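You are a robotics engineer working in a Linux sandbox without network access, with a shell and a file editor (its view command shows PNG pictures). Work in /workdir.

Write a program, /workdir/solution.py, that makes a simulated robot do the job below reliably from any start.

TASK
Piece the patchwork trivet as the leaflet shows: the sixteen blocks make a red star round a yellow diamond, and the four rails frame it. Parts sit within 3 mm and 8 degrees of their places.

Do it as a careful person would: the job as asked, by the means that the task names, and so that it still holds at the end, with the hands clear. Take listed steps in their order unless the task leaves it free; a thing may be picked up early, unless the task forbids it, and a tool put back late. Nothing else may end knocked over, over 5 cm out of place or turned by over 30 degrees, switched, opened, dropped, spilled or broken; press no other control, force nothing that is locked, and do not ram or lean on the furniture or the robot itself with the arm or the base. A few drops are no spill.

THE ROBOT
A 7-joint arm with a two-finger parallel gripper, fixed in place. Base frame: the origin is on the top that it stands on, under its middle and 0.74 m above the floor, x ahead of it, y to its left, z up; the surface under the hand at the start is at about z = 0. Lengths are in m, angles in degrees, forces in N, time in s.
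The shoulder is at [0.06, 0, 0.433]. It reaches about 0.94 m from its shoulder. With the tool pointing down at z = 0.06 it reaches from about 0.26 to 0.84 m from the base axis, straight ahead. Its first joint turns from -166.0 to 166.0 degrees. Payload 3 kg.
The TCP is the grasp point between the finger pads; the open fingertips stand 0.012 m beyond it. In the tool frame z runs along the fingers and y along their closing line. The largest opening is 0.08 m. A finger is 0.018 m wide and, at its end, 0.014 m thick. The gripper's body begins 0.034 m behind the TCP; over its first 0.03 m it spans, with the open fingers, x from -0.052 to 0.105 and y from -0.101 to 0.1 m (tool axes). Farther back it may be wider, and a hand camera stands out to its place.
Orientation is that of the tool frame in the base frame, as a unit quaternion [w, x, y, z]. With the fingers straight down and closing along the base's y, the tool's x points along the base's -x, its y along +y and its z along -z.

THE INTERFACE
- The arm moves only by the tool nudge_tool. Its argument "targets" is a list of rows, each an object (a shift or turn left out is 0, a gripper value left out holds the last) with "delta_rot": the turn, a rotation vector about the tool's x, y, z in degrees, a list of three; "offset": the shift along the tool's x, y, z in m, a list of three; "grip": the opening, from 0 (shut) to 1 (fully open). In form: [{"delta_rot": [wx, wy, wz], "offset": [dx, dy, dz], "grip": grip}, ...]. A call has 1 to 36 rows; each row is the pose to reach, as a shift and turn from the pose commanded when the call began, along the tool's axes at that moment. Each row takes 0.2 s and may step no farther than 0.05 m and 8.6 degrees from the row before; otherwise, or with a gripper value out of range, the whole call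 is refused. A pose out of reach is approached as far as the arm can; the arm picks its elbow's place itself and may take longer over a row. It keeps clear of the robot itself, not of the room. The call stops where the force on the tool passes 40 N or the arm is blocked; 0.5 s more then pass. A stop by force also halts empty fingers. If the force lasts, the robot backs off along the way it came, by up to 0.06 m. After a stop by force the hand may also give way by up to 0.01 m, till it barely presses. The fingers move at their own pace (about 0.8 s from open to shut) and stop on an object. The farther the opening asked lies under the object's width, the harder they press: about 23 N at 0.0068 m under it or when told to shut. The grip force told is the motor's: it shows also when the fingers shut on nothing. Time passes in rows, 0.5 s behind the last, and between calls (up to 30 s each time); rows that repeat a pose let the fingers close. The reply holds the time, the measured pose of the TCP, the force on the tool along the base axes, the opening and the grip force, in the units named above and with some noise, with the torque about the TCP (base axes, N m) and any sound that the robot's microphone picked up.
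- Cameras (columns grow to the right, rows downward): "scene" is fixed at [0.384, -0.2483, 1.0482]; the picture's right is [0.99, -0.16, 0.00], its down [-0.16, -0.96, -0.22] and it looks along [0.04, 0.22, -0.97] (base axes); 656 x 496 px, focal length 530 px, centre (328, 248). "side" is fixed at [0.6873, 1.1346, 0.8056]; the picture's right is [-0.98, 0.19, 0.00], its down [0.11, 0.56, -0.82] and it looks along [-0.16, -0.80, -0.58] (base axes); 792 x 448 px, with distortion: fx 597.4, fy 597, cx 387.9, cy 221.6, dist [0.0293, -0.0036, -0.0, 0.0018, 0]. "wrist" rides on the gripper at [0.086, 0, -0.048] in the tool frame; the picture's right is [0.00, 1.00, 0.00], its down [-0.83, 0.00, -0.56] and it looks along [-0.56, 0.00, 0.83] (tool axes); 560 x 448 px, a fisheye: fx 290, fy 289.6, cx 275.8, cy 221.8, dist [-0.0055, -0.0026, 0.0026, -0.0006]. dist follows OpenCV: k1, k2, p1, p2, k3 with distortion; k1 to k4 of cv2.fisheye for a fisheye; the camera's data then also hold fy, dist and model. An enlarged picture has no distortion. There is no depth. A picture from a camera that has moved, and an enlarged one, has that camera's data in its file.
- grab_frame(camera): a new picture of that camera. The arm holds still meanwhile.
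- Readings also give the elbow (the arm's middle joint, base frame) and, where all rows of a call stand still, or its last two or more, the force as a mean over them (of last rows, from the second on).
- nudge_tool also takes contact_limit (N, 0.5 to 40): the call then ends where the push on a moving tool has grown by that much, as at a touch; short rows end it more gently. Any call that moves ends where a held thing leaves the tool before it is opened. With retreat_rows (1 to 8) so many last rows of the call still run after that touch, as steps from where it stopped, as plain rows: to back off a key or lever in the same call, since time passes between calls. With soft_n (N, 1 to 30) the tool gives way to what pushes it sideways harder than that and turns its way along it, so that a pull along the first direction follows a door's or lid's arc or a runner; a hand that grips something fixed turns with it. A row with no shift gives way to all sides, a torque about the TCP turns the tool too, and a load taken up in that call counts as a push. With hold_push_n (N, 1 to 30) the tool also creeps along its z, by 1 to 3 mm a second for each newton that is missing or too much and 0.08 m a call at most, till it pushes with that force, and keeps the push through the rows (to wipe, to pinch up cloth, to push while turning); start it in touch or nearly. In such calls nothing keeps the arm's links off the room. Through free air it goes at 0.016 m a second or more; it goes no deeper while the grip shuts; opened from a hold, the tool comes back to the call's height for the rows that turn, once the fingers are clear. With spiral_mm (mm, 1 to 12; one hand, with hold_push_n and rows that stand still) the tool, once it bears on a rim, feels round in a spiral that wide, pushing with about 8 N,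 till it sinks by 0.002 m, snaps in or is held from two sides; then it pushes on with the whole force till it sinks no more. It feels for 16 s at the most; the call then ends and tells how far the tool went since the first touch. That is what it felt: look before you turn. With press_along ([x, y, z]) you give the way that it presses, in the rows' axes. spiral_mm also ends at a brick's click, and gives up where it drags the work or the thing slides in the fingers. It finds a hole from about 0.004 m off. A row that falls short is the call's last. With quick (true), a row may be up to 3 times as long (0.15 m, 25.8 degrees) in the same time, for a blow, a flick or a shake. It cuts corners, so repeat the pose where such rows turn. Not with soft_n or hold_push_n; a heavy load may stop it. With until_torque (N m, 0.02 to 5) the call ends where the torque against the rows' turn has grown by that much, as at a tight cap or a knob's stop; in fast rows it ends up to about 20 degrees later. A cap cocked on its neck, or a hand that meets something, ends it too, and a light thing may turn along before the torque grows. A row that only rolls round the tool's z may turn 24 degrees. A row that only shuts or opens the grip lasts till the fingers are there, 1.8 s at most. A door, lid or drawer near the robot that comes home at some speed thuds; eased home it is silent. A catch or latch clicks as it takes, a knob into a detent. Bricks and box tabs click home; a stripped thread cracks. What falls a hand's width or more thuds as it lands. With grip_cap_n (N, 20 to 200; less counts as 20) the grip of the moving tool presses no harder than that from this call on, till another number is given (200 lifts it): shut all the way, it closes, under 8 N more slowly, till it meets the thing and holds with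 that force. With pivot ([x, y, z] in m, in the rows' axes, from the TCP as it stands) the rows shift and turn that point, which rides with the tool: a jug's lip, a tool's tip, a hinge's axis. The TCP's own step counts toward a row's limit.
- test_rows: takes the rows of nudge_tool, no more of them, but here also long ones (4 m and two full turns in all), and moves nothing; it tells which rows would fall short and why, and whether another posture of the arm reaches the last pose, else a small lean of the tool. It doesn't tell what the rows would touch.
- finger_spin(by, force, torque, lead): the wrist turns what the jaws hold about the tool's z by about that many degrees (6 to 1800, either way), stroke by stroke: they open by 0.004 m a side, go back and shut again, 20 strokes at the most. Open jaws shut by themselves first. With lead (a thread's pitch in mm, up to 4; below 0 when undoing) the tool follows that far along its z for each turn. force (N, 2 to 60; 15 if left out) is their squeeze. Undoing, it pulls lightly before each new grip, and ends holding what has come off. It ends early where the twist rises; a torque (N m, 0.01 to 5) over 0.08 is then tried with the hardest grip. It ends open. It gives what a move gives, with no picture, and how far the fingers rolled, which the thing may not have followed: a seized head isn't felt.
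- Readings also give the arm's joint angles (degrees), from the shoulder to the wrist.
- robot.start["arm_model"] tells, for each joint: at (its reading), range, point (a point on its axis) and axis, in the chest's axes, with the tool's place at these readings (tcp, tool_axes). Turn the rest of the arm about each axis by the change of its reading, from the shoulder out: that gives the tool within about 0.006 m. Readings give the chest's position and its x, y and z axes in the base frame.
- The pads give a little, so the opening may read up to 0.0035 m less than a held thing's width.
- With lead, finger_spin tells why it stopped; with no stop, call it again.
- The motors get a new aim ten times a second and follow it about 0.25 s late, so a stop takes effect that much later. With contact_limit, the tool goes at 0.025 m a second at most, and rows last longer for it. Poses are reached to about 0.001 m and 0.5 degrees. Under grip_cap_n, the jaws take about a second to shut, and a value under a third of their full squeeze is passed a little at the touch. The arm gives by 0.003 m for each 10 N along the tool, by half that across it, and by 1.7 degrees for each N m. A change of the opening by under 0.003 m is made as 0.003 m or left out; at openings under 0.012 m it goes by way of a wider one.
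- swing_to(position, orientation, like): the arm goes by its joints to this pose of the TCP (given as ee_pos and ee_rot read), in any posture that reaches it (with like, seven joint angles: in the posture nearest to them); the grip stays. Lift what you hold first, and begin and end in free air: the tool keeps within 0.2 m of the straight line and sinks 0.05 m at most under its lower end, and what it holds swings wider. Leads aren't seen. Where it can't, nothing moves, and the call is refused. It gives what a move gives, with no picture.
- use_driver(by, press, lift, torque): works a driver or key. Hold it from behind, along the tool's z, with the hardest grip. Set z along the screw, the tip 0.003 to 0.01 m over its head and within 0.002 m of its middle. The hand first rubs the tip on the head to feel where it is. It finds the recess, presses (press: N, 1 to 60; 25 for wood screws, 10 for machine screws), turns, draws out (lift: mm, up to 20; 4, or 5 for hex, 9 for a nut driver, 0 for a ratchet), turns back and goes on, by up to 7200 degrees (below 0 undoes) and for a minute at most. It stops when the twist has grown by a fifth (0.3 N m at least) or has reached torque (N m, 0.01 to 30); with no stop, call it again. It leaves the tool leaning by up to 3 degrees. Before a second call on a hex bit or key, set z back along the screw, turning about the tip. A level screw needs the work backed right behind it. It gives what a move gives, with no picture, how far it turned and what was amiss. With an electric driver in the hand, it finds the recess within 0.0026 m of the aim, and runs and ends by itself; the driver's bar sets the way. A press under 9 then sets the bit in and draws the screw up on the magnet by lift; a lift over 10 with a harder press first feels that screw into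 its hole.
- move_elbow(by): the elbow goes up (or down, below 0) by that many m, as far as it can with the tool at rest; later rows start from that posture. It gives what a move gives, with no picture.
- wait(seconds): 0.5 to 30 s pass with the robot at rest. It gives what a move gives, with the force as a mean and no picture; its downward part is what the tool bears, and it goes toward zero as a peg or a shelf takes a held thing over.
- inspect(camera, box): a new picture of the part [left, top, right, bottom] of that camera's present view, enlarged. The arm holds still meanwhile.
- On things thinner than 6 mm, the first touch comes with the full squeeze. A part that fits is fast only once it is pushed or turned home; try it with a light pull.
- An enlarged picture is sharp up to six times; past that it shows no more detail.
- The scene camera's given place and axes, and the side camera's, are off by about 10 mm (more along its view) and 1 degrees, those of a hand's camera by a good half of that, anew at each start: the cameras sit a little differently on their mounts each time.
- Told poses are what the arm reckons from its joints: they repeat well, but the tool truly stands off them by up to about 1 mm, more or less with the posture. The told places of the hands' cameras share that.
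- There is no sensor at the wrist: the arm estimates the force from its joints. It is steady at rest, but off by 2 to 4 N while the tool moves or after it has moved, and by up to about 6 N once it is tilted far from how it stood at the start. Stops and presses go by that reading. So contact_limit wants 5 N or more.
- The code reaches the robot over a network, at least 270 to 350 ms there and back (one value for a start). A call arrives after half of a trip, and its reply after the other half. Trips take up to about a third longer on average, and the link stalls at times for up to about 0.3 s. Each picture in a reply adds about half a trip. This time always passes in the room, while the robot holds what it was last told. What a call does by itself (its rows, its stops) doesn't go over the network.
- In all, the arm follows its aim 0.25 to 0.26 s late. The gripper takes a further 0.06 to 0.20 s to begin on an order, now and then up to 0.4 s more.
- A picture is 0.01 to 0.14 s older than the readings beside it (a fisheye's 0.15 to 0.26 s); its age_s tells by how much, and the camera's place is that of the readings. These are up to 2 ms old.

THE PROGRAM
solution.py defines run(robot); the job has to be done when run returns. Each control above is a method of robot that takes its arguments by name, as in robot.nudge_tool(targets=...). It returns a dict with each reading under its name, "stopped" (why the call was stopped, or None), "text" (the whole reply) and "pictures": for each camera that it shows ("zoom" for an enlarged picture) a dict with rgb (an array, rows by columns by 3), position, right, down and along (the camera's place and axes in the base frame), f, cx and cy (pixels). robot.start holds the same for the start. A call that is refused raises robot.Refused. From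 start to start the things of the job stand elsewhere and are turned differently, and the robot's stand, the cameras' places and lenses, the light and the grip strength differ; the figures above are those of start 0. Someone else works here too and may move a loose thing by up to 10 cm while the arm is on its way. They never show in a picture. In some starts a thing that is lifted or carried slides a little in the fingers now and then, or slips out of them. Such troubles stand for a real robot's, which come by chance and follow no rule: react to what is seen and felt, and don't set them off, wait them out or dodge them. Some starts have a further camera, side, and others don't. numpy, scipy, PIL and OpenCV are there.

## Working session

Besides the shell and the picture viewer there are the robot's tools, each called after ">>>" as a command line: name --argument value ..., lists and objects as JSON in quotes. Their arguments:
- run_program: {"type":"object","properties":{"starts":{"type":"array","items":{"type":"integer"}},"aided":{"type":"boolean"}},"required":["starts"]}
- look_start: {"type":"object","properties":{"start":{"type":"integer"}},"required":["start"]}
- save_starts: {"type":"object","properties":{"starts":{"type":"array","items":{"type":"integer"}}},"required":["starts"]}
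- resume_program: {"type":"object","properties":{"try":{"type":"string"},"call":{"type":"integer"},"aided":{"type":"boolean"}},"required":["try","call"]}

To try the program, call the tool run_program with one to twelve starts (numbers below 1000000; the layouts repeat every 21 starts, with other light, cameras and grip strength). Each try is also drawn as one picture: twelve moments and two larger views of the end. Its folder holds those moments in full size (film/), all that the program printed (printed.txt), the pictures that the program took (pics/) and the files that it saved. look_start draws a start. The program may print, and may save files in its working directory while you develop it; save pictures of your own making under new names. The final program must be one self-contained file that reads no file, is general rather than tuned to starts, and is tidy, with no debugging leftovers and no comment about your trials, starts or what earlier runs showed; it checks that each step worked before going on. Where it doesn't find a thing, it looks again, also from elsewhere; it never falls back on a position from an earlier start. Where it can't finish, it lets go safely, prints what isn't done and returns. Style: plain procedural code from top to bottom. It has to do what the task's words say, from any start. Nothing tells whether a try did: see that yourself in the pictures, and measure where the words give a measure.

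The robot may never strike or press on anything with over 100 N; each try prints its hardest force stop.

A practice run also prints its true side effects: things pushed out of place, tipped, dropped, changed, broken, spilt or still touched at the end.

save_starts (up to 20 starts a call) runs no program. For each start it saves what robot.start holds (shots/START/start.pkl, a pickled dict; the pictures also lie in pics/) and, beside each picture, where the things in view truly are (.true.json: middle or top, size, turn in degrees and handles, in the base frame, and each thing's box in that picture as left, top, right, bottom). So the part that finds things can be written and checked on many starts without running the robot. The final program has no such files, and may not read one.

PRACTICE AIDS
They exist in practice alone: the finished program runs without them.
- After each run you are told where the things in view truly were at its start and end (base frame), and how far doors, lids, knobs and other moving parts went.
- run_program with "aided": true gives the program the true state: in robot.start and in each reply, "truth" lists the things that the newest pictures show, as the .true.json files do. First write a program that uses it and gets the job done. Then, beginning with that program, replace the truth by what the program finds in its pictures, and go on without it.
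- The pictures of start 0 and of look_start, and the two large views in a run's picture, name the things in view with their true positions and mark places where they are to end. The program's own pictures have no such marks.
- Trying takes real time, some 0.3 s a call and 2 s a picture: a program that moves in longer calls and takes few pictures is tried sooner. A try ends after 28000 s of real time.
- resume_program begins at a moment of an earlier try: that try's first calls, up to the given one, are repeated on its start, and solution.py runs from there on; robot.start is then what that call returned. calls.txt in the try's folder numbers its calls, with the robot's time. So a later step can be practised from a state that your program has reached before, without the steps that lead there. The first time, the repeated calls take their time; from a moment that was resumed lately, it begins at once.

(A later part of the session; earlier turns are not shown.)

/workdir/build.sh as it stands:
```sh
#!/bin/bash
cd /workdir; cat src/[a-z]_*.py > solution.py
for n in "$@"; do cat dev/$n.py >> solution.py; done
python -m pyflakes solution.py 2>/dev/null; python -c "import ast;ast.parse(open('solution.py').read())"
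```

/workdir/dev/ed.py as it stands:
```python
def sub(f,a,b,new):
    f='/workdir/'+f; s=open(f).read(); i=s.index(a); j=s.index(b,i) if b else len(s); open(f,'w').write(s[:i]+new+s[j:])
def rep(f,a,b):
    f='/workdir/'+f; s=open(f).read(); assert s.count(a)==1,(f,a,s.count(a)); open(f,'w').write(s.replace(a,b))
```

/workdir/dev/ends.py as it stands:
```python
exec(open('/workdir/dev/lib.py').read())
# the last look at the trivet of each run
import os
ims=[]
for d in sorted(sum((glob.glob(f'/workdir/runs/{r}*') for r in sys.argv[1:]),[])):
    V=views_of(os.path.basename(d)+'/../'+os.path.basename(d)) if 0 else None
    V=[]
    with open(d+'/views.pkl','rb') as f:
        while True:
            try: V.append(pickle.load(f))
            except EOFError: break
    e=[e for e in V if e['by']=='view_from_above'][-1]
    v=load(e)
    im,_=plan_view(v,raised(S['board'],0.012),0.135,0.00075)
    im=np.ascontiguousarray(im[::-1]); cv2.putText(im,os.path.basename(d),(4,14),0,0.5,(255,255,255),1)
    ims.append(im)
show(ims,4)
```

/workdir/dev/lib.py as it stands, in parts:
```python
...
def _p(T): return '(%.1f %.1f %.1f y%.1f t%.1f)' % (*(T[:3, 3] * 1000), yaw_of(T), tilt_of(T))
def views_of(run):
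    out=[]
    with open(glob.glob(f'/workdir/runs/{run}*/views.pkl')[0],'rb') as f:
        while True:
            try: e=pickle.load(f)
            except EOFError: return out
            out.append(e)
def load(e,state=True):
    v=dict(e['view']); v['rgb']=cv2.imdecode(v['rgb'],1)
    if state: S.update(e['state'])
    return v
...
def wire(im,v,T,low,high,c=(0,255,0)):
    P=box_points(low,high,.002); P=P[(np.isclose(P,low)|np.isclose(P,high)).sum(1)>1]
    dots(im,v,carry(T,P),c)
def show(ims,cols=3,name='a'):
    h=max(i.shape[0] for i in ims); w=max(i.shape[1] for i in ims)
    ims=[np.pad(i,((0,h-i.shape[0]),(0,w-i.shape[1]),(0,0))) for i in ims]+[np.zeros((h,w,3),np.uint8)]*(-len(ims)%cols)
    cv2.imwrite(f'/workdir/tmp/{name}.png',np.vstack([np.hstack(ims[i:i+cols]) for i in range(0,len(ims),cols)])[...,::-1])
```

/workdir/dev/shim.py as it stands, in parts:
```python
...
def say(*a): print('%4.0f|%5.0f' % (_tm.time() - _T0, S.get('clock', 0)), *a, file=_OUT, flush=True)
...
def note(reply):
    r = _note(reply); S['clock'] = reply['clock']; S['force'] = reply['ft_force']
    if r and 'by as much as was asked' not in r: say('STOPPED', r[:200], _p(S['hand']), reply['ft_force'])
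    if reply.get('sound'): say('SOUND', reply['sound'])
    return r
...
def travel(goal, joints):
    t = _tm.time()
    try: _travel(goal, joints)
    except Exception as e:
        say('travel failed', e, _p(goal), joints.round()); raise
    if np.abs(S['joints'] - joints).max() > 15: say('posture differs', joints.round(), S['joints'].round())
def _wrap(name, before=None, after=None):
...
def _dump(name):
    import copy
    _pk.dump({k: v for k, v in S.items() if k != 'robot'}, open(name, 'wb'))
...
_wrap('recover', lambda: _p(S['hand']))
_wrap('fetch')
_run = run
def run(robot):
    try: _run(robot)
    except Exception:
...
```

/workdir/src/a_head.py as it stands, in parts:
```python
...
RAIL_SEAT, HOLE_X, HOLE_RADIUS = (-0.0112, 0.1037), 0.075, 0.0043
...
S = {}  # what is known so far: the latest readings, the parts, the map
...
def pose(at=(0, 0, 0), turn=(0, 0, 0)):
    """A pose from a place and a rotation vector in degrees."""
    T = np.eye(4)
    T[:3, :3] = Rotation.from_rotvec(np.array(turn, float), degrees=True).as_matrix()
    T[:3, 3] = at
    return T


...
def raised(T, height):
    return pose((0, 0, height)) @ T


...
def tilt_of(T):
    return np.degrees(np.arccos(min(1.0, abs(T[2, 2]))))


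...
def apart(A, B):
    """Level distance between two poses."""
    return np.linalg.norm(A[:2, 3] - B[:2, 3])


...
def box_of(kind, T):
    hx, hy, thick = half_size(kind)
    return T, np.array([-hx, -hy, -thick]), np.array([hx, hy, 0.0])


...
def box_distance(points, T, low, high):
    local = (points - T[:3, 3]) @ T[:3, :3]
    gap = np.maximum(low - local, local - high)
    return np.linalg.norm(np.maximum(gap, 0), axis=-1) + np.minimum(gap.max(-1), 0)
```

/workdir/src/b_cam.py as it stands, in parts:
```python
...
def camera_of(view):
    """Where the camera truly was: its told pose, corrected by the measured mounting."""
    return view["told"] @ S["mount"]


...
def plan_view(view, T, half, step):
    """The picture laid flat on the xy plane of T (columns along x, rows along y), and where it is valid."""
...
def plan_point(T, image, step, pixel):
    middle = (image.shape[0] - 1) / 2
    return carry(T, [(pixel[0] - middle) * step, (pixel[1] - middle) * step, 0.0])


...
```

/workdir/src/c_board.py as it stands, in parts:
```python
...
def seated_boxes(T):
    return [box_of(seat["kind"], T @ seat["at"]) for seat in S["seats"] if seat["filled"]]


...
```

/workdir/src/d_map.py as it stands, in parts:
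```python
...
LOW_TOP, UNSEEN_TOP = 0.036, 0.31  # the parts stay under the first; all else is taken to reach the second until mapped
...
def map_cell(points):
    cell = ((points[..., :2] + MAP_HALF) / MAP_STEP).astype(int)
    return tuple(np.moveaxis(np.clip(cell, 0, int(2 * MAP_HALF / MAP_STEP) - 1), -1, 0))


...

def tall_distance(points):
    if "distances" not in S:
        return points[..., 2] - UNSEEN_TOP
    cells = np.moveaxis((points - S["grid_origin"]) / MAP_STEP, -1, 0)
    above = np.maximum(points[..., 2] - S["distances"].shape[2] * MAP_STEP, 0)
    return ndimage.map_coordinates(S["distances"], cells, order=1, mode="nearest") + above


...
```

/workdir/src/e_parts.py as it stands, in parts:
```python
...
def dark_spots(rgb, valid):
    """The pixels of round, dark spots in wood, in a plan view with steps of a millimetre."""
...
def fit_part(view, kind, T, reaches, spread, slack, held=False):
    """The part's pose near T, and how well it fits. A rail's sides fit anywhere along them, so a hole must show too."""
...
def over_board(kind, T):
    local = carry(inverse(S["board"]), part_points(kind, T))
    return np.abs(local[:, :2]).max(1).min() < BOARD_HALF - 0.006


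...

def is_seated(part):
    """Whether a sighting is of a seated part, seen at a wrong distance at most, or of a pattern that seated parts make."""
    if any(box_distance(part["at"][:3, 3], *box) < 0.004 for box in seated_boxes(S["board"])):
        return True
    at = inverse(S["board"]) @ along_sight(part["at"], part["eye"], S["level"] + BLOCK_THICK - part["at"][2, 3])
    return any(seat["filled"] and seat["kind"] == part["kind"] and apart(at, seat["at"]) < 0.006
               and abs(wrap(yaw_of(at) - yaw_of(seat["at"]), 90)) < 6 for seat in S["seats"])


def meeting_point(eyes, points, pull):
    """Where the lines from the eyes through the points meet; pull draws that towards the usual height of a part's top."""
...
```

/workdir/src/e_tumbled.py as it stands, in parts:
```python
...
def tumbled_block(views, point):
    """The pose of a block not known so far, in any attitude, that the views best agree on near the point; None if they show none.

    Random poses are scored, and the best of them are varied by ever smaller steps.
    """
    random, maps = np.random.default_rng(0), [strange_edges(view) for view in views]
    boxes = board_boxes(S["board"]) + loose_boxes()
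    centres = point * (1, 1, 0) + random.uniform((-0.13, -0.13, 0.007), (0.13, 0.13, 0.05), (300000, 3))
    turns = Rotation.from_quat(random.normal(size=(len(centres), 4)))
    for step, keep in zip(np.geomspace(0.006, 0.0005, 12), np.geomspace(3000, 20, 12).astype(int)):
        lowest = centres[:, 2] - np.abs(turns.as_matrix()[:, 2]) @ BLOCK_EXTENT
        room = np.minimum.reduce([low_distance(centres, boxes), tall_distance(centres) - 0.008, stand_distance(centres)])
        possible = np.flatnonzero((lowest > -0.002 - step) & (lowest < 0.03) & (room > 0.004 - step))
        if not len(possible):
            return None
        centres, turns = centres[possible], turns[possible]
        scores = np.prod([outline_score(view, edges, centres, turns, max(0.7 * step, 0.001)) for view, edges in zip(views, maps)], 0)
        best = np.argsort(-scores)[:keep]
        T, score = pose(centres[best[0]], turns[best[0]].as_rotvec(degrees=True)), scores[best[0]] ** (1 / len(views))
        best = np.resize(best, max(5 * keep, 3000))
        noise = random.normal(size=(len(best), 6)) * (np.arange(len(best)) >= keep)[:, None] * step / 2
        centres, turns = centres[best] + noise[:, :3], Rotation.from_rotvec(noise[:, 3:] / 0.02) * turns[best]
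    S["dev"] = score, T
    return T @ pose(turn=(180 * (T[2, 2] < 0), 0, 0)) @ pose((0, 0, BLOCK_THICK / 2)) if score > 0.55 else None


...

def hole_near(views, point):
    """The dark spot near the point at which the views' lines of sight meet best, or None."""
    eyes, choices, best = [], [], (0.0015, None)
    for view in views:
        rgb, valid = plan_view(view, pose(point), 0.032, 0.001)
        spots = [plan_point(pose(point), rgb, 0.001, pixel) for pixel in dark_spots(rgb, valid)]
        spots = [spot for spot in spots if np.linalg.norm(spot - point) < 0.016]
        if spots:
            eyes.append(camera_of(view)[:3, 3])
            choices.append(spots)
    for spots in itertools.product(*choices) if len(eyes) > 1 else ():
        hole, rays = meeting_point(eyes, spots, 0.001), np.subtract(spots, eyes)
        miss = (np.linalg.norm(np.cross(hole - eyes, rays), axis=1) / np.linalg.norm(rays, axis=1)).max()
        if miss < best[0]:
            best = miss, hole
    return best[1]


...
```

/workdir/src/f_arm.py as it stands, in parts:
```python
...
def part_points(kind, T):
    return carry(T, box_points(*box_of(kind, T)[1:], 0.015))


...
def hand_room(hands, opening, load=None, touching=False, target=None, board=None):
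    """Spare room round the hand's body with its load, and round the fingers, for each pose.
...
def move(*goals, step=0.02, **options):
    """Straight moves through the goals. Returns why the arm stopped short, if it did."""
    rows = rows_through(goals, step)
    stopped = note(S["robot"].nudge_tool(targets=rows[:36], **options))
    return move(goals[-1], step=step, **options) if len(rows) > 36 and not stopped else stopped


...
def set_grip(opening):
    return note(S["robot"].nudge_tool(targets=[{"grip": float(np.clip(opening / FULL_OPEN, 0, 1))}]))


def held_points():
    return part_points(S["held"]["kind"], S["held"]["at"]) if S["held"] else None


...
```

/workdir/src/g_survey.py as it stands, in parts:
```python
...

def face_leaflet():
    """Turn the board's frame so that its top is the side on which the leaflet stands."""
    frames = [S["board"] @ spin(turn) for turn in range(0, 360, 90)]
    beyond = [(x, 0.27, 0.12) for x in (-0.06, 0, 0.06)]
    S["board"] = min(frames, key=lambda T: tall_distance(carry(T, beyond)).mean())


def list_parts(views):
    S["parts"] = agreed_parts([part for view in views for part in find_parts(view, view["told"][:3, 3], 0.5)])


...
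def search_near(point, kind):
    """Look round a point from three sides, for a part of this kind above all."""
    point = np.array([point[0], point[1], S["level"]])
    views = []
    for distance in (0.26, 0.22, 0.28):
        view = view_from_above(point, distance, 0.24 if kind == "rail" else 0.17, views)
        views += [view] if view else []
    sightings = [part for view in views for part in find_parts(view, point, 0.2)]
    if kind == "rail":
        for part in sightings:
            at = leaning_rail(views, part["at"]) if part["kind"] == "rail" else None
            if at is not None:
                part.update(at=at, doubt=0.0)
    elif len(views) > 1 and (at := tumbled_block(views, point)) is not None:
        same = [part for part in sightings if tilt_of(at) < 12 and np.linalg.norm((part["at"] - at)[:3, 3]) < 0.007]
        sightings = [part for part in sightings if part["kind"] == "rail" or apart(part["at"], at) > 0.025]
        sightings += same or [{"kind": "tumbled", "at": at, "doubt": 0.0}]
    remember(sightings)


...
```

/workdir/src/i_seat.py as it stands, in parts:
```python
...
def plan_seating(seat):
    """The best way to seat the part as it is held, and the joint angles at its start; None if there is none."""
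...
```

View /workdir/tmp/a.png

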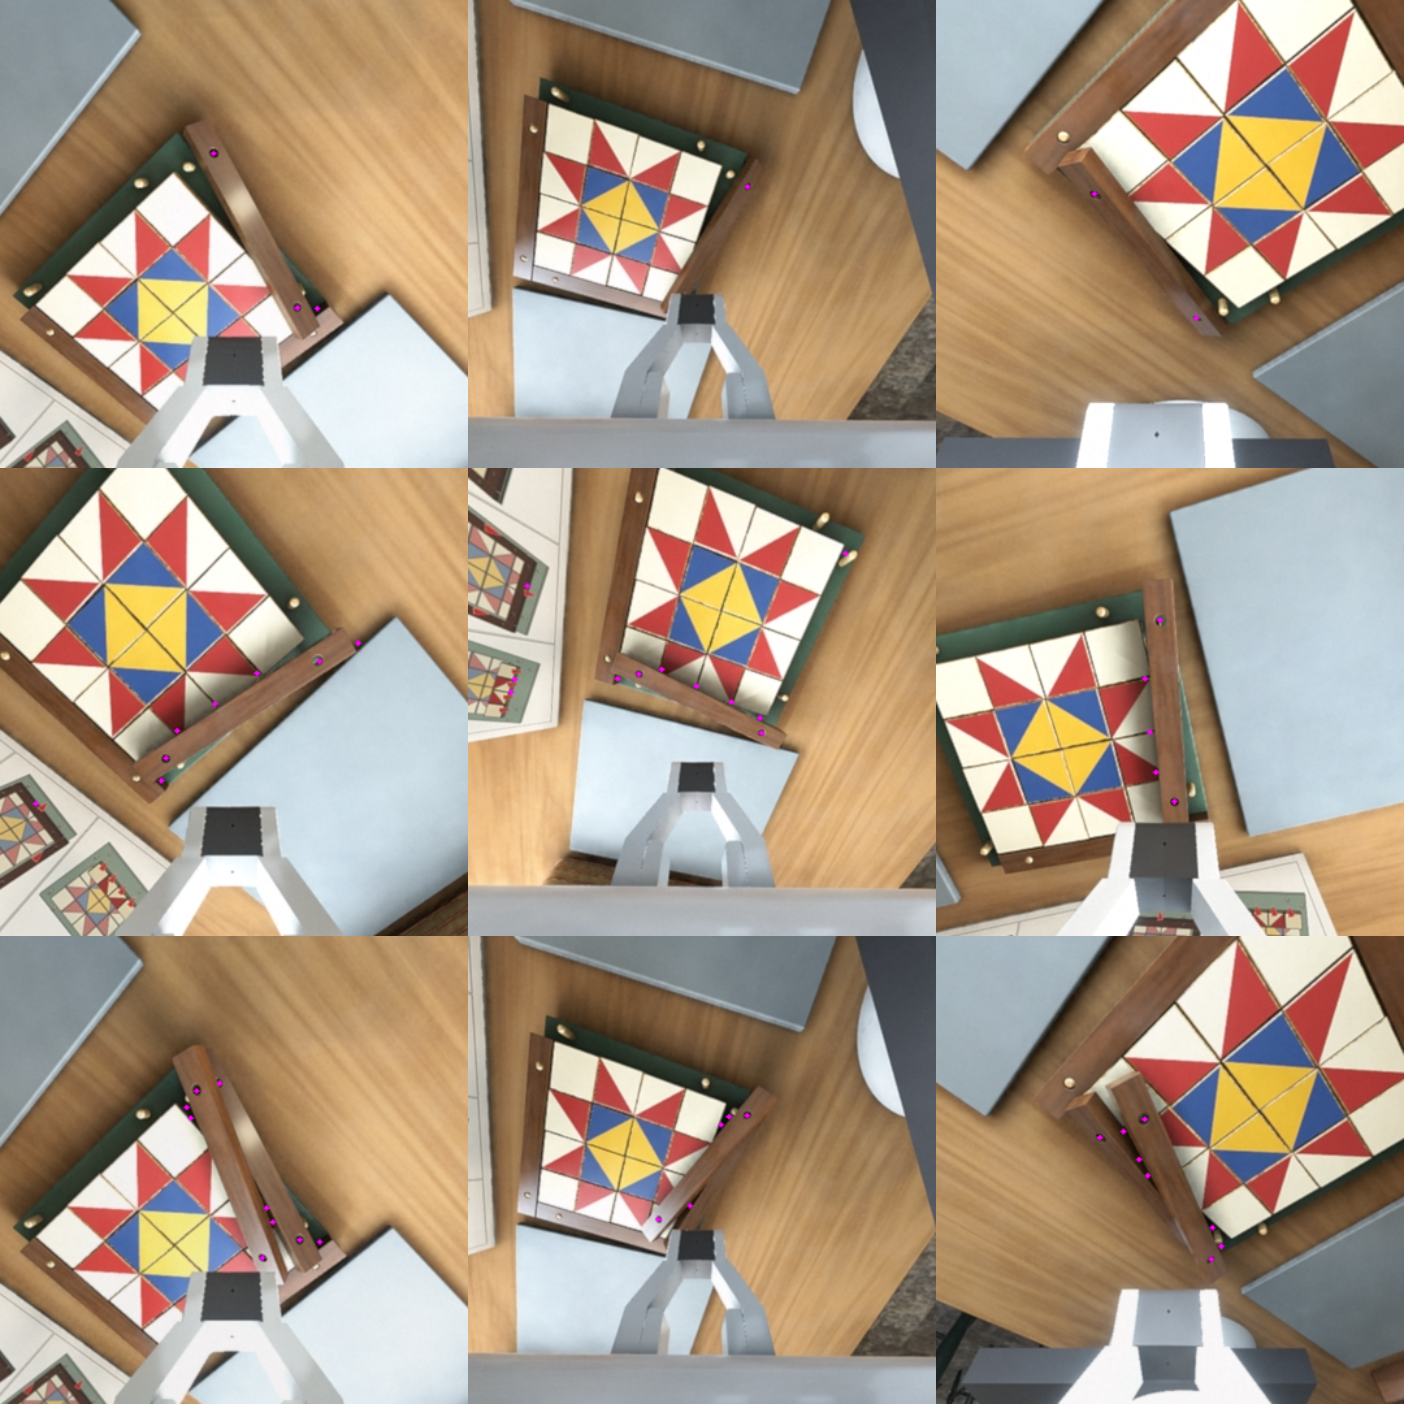

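```bash
cd /workdir && python - <<'E'
exec(open('/workdir/dev/ed.py').read())
f='src/e_tumbled.py'
sub(f,'def hole_near(',None,'''def holes_near(views, point):
    """Where two views' lines of sight to dark spots meet, at a height that a part may have."""
    plane, seen, holes = pose((point[0], point[1], LOW_TOP)), [], []
    for view in views:
        rgb, valid = plan_view(view, plane, 0.22, 0.001)
        seen.append([(camera_of(view)[:3, 3], plan_point(plane, rgb, 0.001, pixel)) for pixel in dark_spots(rgb, valid)])
    for first, second in itertools.combinations(seen, 2):
        for (eye, spot), (other_eye, other_spot) in itertools.product(first, second):
            hole = meeting_point([eye, other_eye], [spot, other_spot], 0.001)
            miss = np.linalg.norm(np.cross(hole - eye, spot - eye)) / np.linalg.norm(spot - eye)
            if miss < 0.001 and 0.008 < hole[2] < 0.055:
                holes.append(hole)
    return holes


def fallen_rails(views, point):
    """The poses of the loose rails near the point that lean or lie on the board."""
    found, rails = [], []
    for a, b in itertools.combinations(holes_near(views, point), 2):
        x, y, z = b - a
        if abs(np.linalg.norm(b - a) - 2 * HOLE_X) < 0.003:
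            T = pose((a + b) / 2, (0, 0, np.degrees(np.arctan2(y, x)))) @ pose(turn=(0, -np.degrees(np.arctan2(z, np.hypot(x, y))), 0))
            shares = [fit_part(view, "rail", T, (0.003, 0.0015), (0.0005, 0.0005, 0.0005, 10, 0.5, 0.3), 0.0011)[1] for view in views]
            found.append((np.mean(sorted(shares)[-2:]), T))
    for share, T in sorted(found, key=lambda item: -item[0]):
        if share > 0.55 and all(apart(T, other) > 0.015 for other in rails):
            rails.append(T)
    S["dev"] = sorted(found, key=lambda item: -item[0])
    return [T for T in rails if (tilt_of(T) > 4 or over_board("rail", T)) and not in_seated_part(T)]


''')
f='src/e_parts.py'
rep(f,'''def is_seated(part):''','''def in_seated_part(T):
    return any(box_distance(T[:3, 3], *box) < 0.004 for box in seated_boxes(S["board"]))


def is_seated(part):''')
rep(f,'''    if any(box_distance(part["at"][:3, 3], *box) < 0.004 for box in seated_boxes(S["board"])):
''','''    if in_seated_part(part["at"]):
''')
f='src/g_survey.py'
sub(f,'''    if kind == "rail":
        for part in sightings:''','    elif len(views)','''    if kind == "rail":
        fallen = [{"kind": kind, "at": at, "doubt": 0.0} for at in fallen_rails(views, point)]
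        sightings = [part for part in sightings if all(apart(part["at"], other["at"]) > 0.02 for other in fallen)] + fallen
''')
rep(f,'''    face_leaflet()
    list_parts(views)
''','''    face_leaflet()
    list_parts(views)
    unmap_parts()
''')
f='src/d_map.py'
rep(f,'def tall_distance(','''def unmap_parts():
    """Fill in the heights under the loose parts from what is round them, as they will not stay there."""
    covered = np.zeros(S["heights"].shape, bool)
    for part in S["parts"]:
        covered[map_cell(part_points(part["kind"], part["at"]))] = True
    covered = ndimage.binary_dilation(covered, np.ones((3, 3)), iterations=3)
    S["heights"] = S["heights"][tuple(ndimage.distance_transform_edt(covered, return_distances=False, return_indices=True))]


def tall_distance(''')
E
cat > dev/t60.py <<'E'
exec(open('/workdir/dev/lib.py').read())
ims=[]
for arg in sys.argv[1:]:
    run,ns=arg.split(':'); ns=[int(n) for n in ns.split(',')]
    V=views_of(run); S.update(pickle.load(open(glob.glob(f'/workdir/runs/{run}*/S.pkl')[0],'rb')))
    views=[load(V[n]) for n in ns]; pt=np.array(V[ns[0]]['args'][0]); t=time.time()
    R=fallen_rails(views,pt); print(arg,[_p(T) for T in R],'%.1fs'%(time.time()-t),len(S['dev']))
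    kept=[]
    for s,T in S['dev']:
        if all(apart(T,o)>.015 for o in kept) and s>.2: kept.append(T); print('    %.2f'%s,_p(T))
    im=views[0]['rgb'].copy()
    for T in R: wire(im,views[0],*box_of('rail',T))
    ims.append(im[100:460,100:460])
show(ims,4)
E
python dev/t60.py 025:56,57,58 025:28,29,30 025:62,63,64 025:1,2,3 025:8,9,10 025:46,47,48 024:126,127,128 023_start35:125,126,127
```

```text
025:56,57,58 ['(316.5 21.4 30.8 y28.5 t6.8)'] 0.2s 3
    0.71 (316.5 21.4 30.8 y28.5 t6.8)
025:28,29,30 ['(460.1 18.3 41.0 y123.5 t0.0)'] 0.3s 9
    0.87 (460.1 18.3 41.0 y123.5 t0.0)
025:62,63,64 ['(325.8 -1.1 44.3 y20.2 t1.3)'] 0.5s 13
    0.76 (325.8 -1.1 44.3 y20.2 t1.3)
    0.40 (319.1 14.9 40.6 y34.1 t1.2)
025:1,2,3 ['(452.9 -110.9 40.5 y-128.0 t0.4)'] 0.3s 9
    0.86 (452.9 -110.9 40.5 y-128.0 t0.4)
025:8,9,10 ['(436.9 -93.6 39.8 y45.0 t0.4)'] 0.4s 10
    0.81 (436.9 -93.6 39.8 y45.0 t0.4)
    0.27 (545.2 -233.1 24.6 y79.1 t10.1)
025:46,47,48 ['(453.3 9.2 39.3 y132.4 t0.0)'] 0.4s 9
    0.87 (453.3 9.2 39.3 y132.4 t0.0)
024:126,127,128 ['(486.9 -141.9 30.0 y22.3 t7.2)'] 0.4s 10
    0.92 (486.9 -141.9 30.0 y22.3 t7.2)
    0.22 (507.7 -197.7 28.3 y55.2 t6.6)
023_start35:125,126,127 [] 0.7s 19
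    1.00 (137.9 -276.2 22.1 y-44.4 t0.4)
    0.96 (102.0 -312.1 21.0 y-44.1 t0.6)
    0.27 (102.1 -204.7 21.5 y-134.8 t0.7)
```

View /workdir/tmp/a.png

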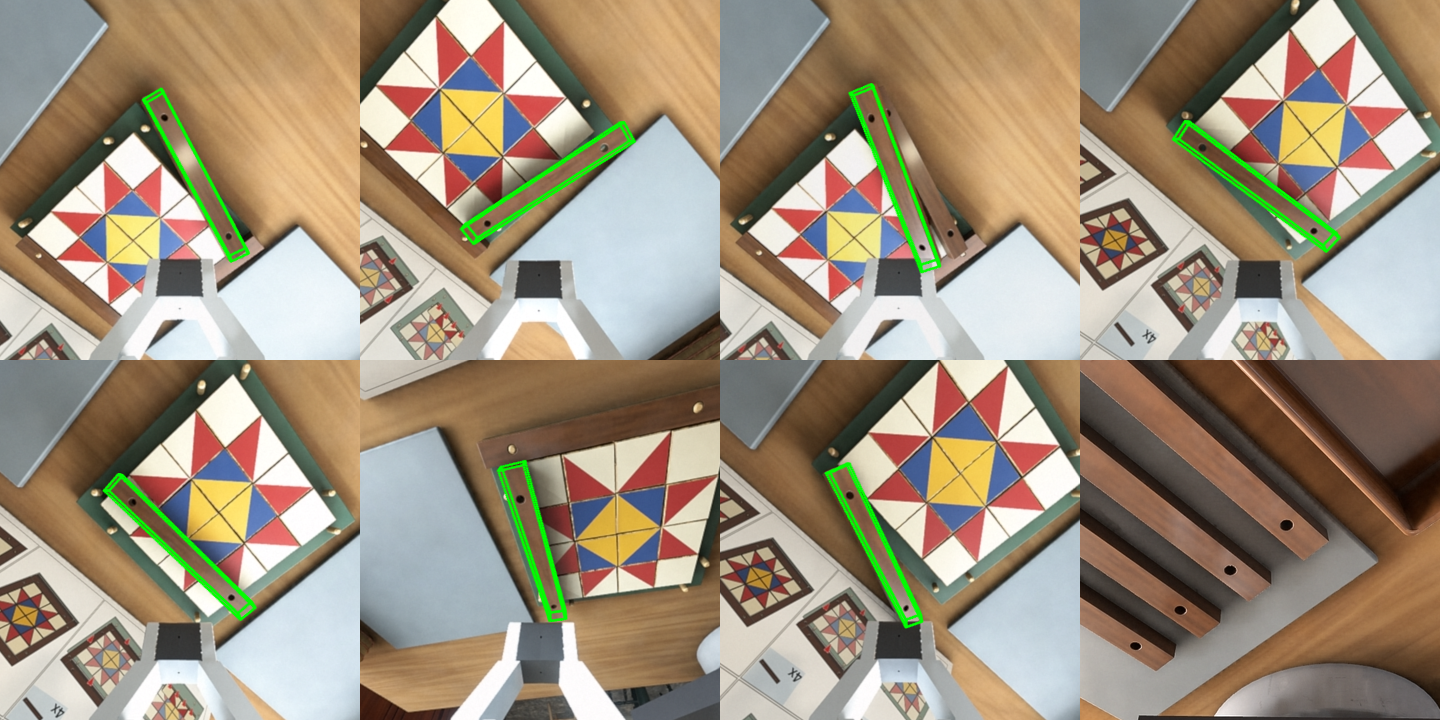

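```bash
cd /workdir && python - <<'E'
exec(open('/workdir/dev/ed.py').read())
rep('src/e_tumbled.py','    S["dev"] = sorted(found, key=lambda item: -item[0])\n','')
rep('src/e_tumbled.py','    S["dev"] = score, T\n','')
rep('dev/shim.py',"_wrap('fetch')\n","_wrap('fetch')\n_wrap('tumbled_block', None, lambda r, *a: r is not None and _p(r))\n_wrap('fallen_rails', None, lambda r, *a: [_p(T) for T in r])\n")
E
grep "=====" runs/023_start29/out.txt | tail -9; cat > dev/e13.py <<'E'

_los = lower_onto_seat
_rng = np.random.default_rng(2)
_RUN, _FIRST = '023_start29', 13
def lower_onto_seat(seat):
    if seat.get('dropped', 0) >= 2: return _los(seat)
    plan = plan_seating(seat)
    if plan is None: return False
    seat['dropped'] = seat.get('dropped', 0) + 1
    (hover, low, deepest), joints = plan
    travel(hover, joints)
    for k in range(20):
        shift = (S['board'] - hover)[:3, 3] * (1, 1, 0) * _rng.uniform(-.1, .3) + (*_rng.uniform(-.015, .015, 2), 0.012)
        goal = pose(shift) @ hover @ pose(turn=(0, _rng.uniform(-3, 3) * (1 if seat['kind'] == 'rail' else 6), _rng.uniform(-25, 25)))
        if min(np.min(hand_room(np.array([goal, raised(goal, .02)]), .06, held_points())), 1) > 0.001: move(goal); break
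    say('DROP', _p(S['hand'])); set_grip(S['opening'] + .015); move(raised(S['hand'], .02)); set_grip(0)
    raise RuntimeError('dropped on purpose')
def survey():
    robot = S['robot']
    S.update(_pk.load(open(f'/workdir/runs/{_RUN}/S.pkl', 'rb')), robot=robot); unmap_parts()
    f = open(f'/workdir/runs/{_RUN}/views.pkl', 'rb')
    while True:
        e = _pk.load(f)
        if e['state']['seats'][_FIRST - 1]['filled']: break
    S.update(e['state']); note(robot.start); _dump('S.pkl')
def begin(robot): S['robot'] = robot
E
./build.sh shim e13; t=$(grep "=========', 13," runs/023_start29/out.txt | cut -d'|' -f2 | awk '{print $1}'); awk -v t=$t '$2>t-4 && $2<t+4' runs/023_start29/calls.txt; grep -A3 "=========', 13," runs/023_start29/out.txt; grep slide_board runs/023_start29/out.txt
```

```text
 680|  626 fill ('=========', 11, 'red')
 720|  662 fill ('=========', 12, 'cream')
 764|  702 fill ('=========', 13, 'red')
 800|  736 fill ('=========', 14, 'red')
 849|  776 fill ('=========', 15, 'cream')
 891|  814 fill ('=========', 16, 'rail')
1000|  885 fill ('=========', 17, 'rail')
1064|  933 fill ('=========', 18, 'rail')
1156|  989 fill ('=========', 19, 'rail')
419 698.5 s nudge_tool
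420 700.9 s nudge_tool
421 702.4 s nudge_tool
422 704.8 s swing_to
423 705.1 s inspect
424 705.8 s test_rows
 764|  702 fill ('=========', 13, 'red')
 764|  702 pick ('red', '(413.3 393.2 14.5 y-105.9 t0.0)')
 767|  705 look_at_part -> (True, 'v71', '(412.7 393.6 15.3 y-105.6 t0.0)', '0.14')
 774|  716 close_on -> (True, '(413.6 393.3 14.3 y-105.6 t0.0)')
 897|  814 slide_board (array([-15.7,  19.5,   0. ]), '(472.4 138.9 27.2 y120.1 t0.0)')
```

>>> resume_program --try "023_start29" --call 421

```text
start 29: the program ran to its end; ended at 2262 s after 857 calls; force stops 0; side effects: none; picture: runs/026_start29/film.png
truly, at the start (base frame, m): trivet backboard middle [0.501, 0.016, 0.013], turned 144.0 degrees; cream quilt block middle [0.776, 0.284, 0.015], turned 134.0 degrees; red and cream quilt block middle [0.415, 0.394, 0.007], turned 74.0 degrees; red and cream quilt block middle [0.723, 0.337, 0.015], turned 135.0 degrees; cream quilt block middle [0.569, 0.212, 0.015], turned 20.0 degrees; red and cream quilt block middle [0.769, 0.171, 0.015], turned -44.0 degrees; blue and yellow quilt block middle [0.304, -0.082, 0.015], turned -43.0 degrees; blue and yellow quilt block middle [0.854, 0.247, 0.015], turned -55.0 degrees; red and cream quilt block middle [0.648, 0.313, 0.015], turned -77.0 degrees; red and cream quilt block middle [0.716, 0.224, 0.015], turned 42.0 degrees; blue and yellow quilt block middle [0.356, -0.136, 0.015], turned 44.0 degrees; blue and yellow quilt block middle [0.252, -0.028, 0.015], turned -43.0 degrees; red and cream quilt block middle [0.709, 0.111, 0.015], turned 136.0 degrees; cream quilt block middle [0.435, -0.195, 0.015], turned -129.0 degrees; red and cream quilt block middle [0.656, 0.164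, 0.015], turned -137.0 degrees; red and cream quilt block middle [0.608, 0.38, 0.015], turned -60.0 degrees
truly, at the end (base frame, m): trivet backboard middle [0.488, 0.037, 0.013], turned 144.0 degrees; cream quilt block middle [0.473, 0.134, 0.018], turned 54.0 degrees; red and cream quilt block middle [0.446, 0.097, 0.018], turned 145.0 degrees; red and cream quilt block middle [0.419, 0.059, 0.018], turned 54.0 degrees; cream quilt block middle [0.585, 0.053, 0.018], turned 55.0 degrees; red and cream quilt block middle [0.467, -0.032, 0.018], turned 145.0 degrees; blue and yellow quilt block middle [0.483, 0.069, 0.018], turned -125.0 degrees; blue and yellow quilt block middle [0.456, 0.032, 0.018], turned -33.0 degrees; red and cream quilt block middle [0.509, 0.107, 0.018], turned -36.0 degrees; red and cream quilt block middle [0.547, 0.079, 0.018], turned 54.0 degrees; blue and yellow quilt block middle [0.52, 0.043, 0.018], turned 145.0 degrees; blue and yellow quilt block middle [0.494, 0.006, 0.018], turned 56.0 degrees; red and cream quilt block middle [0.531, -0.022, 0.018], turned -35.0 degrees; cream quilt block middle [0.504, -0.059, 0.018], turned -126.0 degrees; red and cream quilt block middle [0.558, 0.016, 0.018], turned -126.0 degrees; red and cream quilt block middle [0.429, -0.005, 0.018], turned -124.0 degrees
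Trouble with a red part: dropped on purpose
Trouble with a red part: dropped on purpose
Trouble with a red part: dropped on purpose
Trouble with a red part: dropped on purpose
Trouble with a cream part: dropped on purpose
Trouble with a cream part: stopped in row 4: the held thing left the tool; the commanded pose is now the measured one
Trouble with a cream part: dropped on purpose
Trouble with a rail part: dropped on purpose
Trouble with a rail part: dropped on purpose
Trouble with a rail part: dropped on purpose
Trouble with a rail part: dropped on purpose
Trouble with a rail part: the held thing left the tool; the commanded pose is now the measured one
Trouble with a rail part: dropped on purpose
Trouble with a rail part: dropped on purpose
Trouble with a rail part: dropped on purpose
Trouble with a rail part: stopped in row 5: the held thing left the tool; the commanded pose is now the measured one
The trivet is pieced.
```

```bash
cd /workdir && grep -vE "measure_grip|close_on|touch_down|board_is|find_board|sink_sw|swing r|posture d|look_at_part -> \(True|recover|\| *[0-9]* pick \(|set_aside|search_near \(|pick -> \(True" runs/026_start29/out.txt | cut -c1-160 | head -110; python dev/ends.py 026_start29
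```

```text
 551|  702 fill ('=========', 13, 'red')
 569|  725 DROP (450.8 82.9 79.0 y-130.8 t14.8)
 586|  739 tumbled_block -> (437.2 74.4 30.2 y-97.5 t9.6)
 586|  739 search_near -> ('v3', ['red(437.5 74.6 28.2 y-97.3 t0.0)'])
 592|  749 move_out ('red', '(437.5 74.6 28.2 y-97.3 t0.0)')
 643|  802 DROP (455.6 49.3 79.8 y-134.3 t8.3)
 660|  816 tumbled_block -> (438.2 60.8 29.9 y150.6 t12.2)
 660|  816 search_near -> ('v10', [])
 667|  826 move_out ('tumbled', '(438.2 60.8 29.9 y150.6 t12.2)')
 715|  865 tumbled_block -> (424.5 215.8 13.9 y-59.6 t2.5)
 715|  865 search_near -> ('v15', ['red(424.2 215.7 14.4 y-59.9 t0.0)'])
 741|  894 lower_onto_seat -> (True, '(458.4 76.2 37.5 y-126.1 t0.3)', '(-0.1 0.0 4.9 y-0.2 t0.3)')
 761|  904 let_go -> True
 761|  904 fill ('=========', 14, 'red')
 786|  932 DROP (428.2 32.3 79.7 y148.1 t5.9)
 806|  946 tumbled_block -> (415.9 27.9 29.0 y129.6 t11.4)
 806|  946 search_near -> ('v22', ['red(416.0 26.4 35.0 y-140.0 t0.0)'])
 814|  956 move_out ('red', '(416.0 26.4 35.0 y-140.0 t0.0)')
 864|  992 tumbled_block -> (414.9 27.5 30.2 y-140.2 t12.4)
 864|  992 search_near -> ('v30', [])
 864|  992 pick -> (False, 0.057, '(414.3 30.4 208.3 y120.1 t20.2)', None)
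 873| 1003 move_out ('tumbled', '(414.9 27.5 30.2 y-140.2 t12.4)')
 925| 1049 tumbled_block -> (425.7 215.2 15.0 y30.9 t4.7)
 925| 1049 search_near -> ('v35', ['red(424.8 215.5 14.3 y-59.6 t0.0)'])
 945| 1074 DROP (454.6 39.7 79.5 y158.8 t4.1)
 963| 1087 tumbled_block -> (463.2 41.7 40.1 y-115.4 t1.9)
 963| 1087 search_near -> ('v39', ['red(463.2 42.4 39.7 y-116.1 t0.0)'])
 970| 1097 move_out ('red', '(463.2 42.4 39.7 y-116.1 t0.0)')
1038| 1156 lower_onto_seat -> (True, '(431.0 37.8 38.7 y-125.9 t0.4)', '(-0.6 0.3 7.2 y0.0 t0.4)')
1053| 1166 let_go -> True
1053| 1166 fill ('=========', 15, 'cream')
1080| 1194 DROP (407.3 12.9 80.9 y-116.9 t10.2)
1102| 1209 tumbled_block -> (389.7 3.3 31.0 y68.5 t17.3)
1102| 1209 search_near -> ('v49', [])
1112| 1219 move_out ('tumbled', '(389.7 3.3 31.0 y68.5 t17.3)')
1135| 1239 STOPPED stopped in row 4: the held thing left the tool; the commanded pose is now the measured one (391.7 9.7 58.7 y158.5 t5.2) [-0.4, 0.2, -0.2]
1135| 1239 pick raised RuntimeError('stopped in row 4: the held thing left the tool; the commanded pose is now the measured one')
1135| 1239 move_out raised RuntimeError('stopped in row 4: the held thing left the tool; the commanded pose is now the measured one')
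1155| 1251 tumbled_block -> (390.7 4.2 29.2 y67.7 t13.3)
1155| 1251 search_near -> ('v54', [])
1164| 1261 move_out ('tumbled', '(390.7 4.2 29.2 y67.7 t13.3)')
1213| 1301 tumbled_block -> (424.9 215.4 15.2 y29.9 t2.5)
1213| 1301 search_near -> ('v59', ['cream(425.2 215.7 14.0 y29.5 t0.0)'])
1234| 1326 DROP (428.4 10.0 80.4 y-105.7 t14.2)
1252| 1340 tumbled_block -> (436.9 18.5 39.1 y-115.1 t1.3)
1252| 1340 search_near -> ('v63', ['cream(437.4 19.0 37.6 y64.5 t0.0)'])
1259| 1350 move_out ('cream', '(437.4 19.0 37.6 y64.5 t0.0)')
1336| 1405 lower_onto_seat -> (True, '(403.3 0.4 38.3 y-126.3 t0.3)', '(0.0 0.1 6.0 y-0.1 t0.3)')
1351| 1415 let_go -> True
1351| 1415 fill ('=========', 16, 'rail')
1351| 1415 make_room [np.float64(inf), np.float64(0.8), np.float64(1.0), np.float64(0.8)]
1356| 1415 slide_board (array([-15.7,  19.5,   0. ]), '(472.4 138.5 27.2 y120.1 t0.0)')
1406| 1446 make_room -> (486.2 34.1 11.2 y-125.6 t0.0)
1439| 1481 DROP (601.5 4.9 78.2 y47.1 t1.9)
1453| 1496 fallen_rails -> ['(604.1 -22.2 28.8 y26.6 t7.4)']
1453| 1496 search_near -> ('v76', [])
1459| 1502 move_out ('rail', '(604.1 -22.2 28.8 y26.6 t7.4)')
1507| 1549 DROP (582.9 4.3 77.7 y57.5 t2.3)
1521| 1563 fallen_rails -> ['(570.5 -8.9 39.2 y57.7 t0.9)']
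1521| 1563 search_near -> ('v82', [])
1528| 1570 move_out ('rail', '(570.5 -8.9 39.2 y57.7 t0.9)')
1586| 1626 lower_onto_seat -> (True, '(587.0 -2.7 37.9 y54.6 t0.4)', '(0.3 -0.1 6.9 y-0.1 t0.3)')
1602| 1637 let_go -> (np.True_, 'v87')
1602| 1637 fill ('=========', 17, 'rail')
1632| 1671 DROP (540.1 103.9 77.8 y-44.9 t0.4)
1648| 1686 fallen_rails -> ['(528.0 119.1 39.7 y136.1 t0.2)']
1648| 1686 search_near -> ('v91', [])
1653| 1692 move_out ('rail', '(528.0 119.1 39.7 y136.1 t0.2)')
1701| 1740 DROP (537.1 113.9 78.8 y167.0 t2.4)
1715| 1752 fallen_rails -> ['(540.5 133.5 31.2 y-22.1 t6.2)']
1715| 1752 search_near -> ('v97', [])
1722| 1760 move_out ('rail', '(540.5 133.5 31.2 y-22.1 t6.2)')
1794| 1818 lower_onto_seat -> (True, '(537.7 127.4 38.8 y144.5 t0.2)', '(-0.6 0.7 8.5 y0.2 t0.1)')
1810| 1828 let_go -> (np.True_, 'v102')
1810| 1828 fill ('=========', 18, 'rail')
1828| 1852 STOPPED the held thing left the tool; the commanded pose is now the measured one (345.1 -181.2 66.0 y-72.9 t0.3) [-0.1, -0.4, 1.0]
1828| 1852 travel failed the held thing left the tool; the commanded pose is now the measured one (396.0 87.4 66.1 y-125.7 t0.0) [ 15.  30.  -0. 158.  -0.  -8. 
1839| 1863 fallen_rails -> []
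1839| 1863 search_near -> ('v106', ['rail(332.1 -201.0 22.0 y-68.6 t0.0)'])
1856| 1886 DROP (411.0 89.0 78.2 y-119.8 t2.3)
1868| 1899 fallen_rails -> ['(410.6 88.7 38.7 y-120.3 t0.6)']
1868| 1899 search_near -> ('v110', [])
1873| 1905 move_out ('rail', '(410.6 88.7 38.7 y-120.3 t0.6)')
1972| 1988 lower_onto_seat -> (True, '(396.5 89.2 38.2 y-126.1 t1.7)', '(0.4 0.6 7.7 y-180.0 t0.1)')
1985| 1998 let_go -> (np.True_, 'v119')
1985| 1998 fill ('=========', 19, 'rail')
2003| 2024 DROP (464.7 -29.3 78.9 y-21.0 t0.8)
2015| 2038 fallen_rails -> ['(445.9 -22.3 39.5 y159.4 t0.4)']
2015| 2038 search_near -> ('v123', [])
2021| 2045 move_out ('rail', '(445.9 -22.3 39.5 y159.4 t0.4)')
2055| 2091 DROP (423.3 -52.6 78.3 y167.4 t2.5)
2066| 2104 fallen_rails -> []
2066| 2104 search_near -> ('v129', ['red(424.3 -6.4 29.8 y60.0 t19.7)', 'rail(410.3 -95.1 15.2 y-39.3 t0.0)'])
2071| 2110 move_out ('red', '(424.3 -6.4 29.8 y60.0 t19.7)')
2081| 2119 pick -> (False, 0.0, '(421.3 -7.0 92.2 y151.5 t18.0)', None)
2099| 2144 STOPPED stopped in row 5: the held thing left the tool; the commanded pose is now the measured one (411.2 -95.3 71.4 y141.2 t0.0) [-0.9, 0.4, -1.4]
2099| 2144 pick raised RuntimeError('stopped in row 5: the held thing left the tool; the commanded pose is now the measured one')
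2099| 2144 fetch raised RuntimeError('stopped in row 5: the held thing left the tool; the commanded pose is now the measured one')
2107| 2153 fallen_rails -> []
2107| 2153 search_near -> ('v138', ['rail(409.2 -98.2 16.8 y-45.0 t0.0)'])
2172| 2204 lower_onto_seat -> (False, '(436.0 -55.3 65.9 y143.9 t0.3)', '(0.6 0.6 35.5 y-179.9 t0.3)')
2220| 2247 lower_onto_seat -> (True, '(435.6 -54.8 38.0 y144.1 t0.2)', '(0.3 0.2 7.6 y-179.9 t0.2)')
2229| 2256 let_go -> (np.True_, 'v148')
2233| 2261 check_trivet -> ('v150', [1, 1, 1, 1, 1, 1, 1, 1, 1, 1, 1, 1, 1, 1, 1, 1, 1, 1, 1, 1])
2233| 2262 END
```

View /workdir/tmp/a.png

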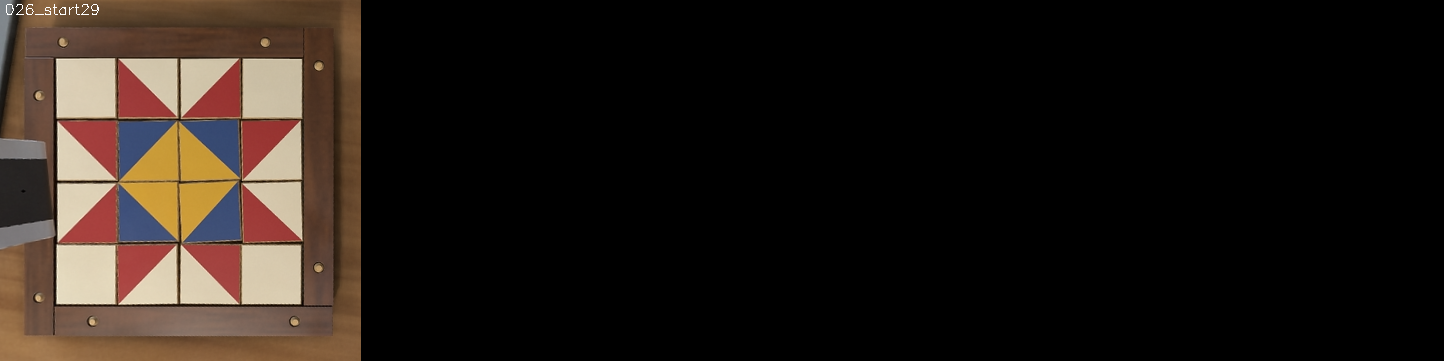

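```bash
cd /workdir && ./build.sh shim && cat dev/sum.sh && df -h /workdir | tail -1
```

```text
#!/bin/bash
# unusual events of a run
for d in /workdir/runs/$1*; do echo "## $d: $(grep -c '=====' $d/out.txt) fills, $(tail -1 $d/out.txt)"; 
awk '/=====/{h=$0; next} /MISS|raised|STOPPED|SOUND|False|search_|set_aside|make_room|slide|recover|find_board|failed|differs|Traceback|File|Error|check_trivet/{if(h!=""){print h; h=""} print}' $d/out.txt | cut -c1-${2:-170} | head -${3:-60}; done
/dev/vda        252G  5.7G   76G   7% /
```

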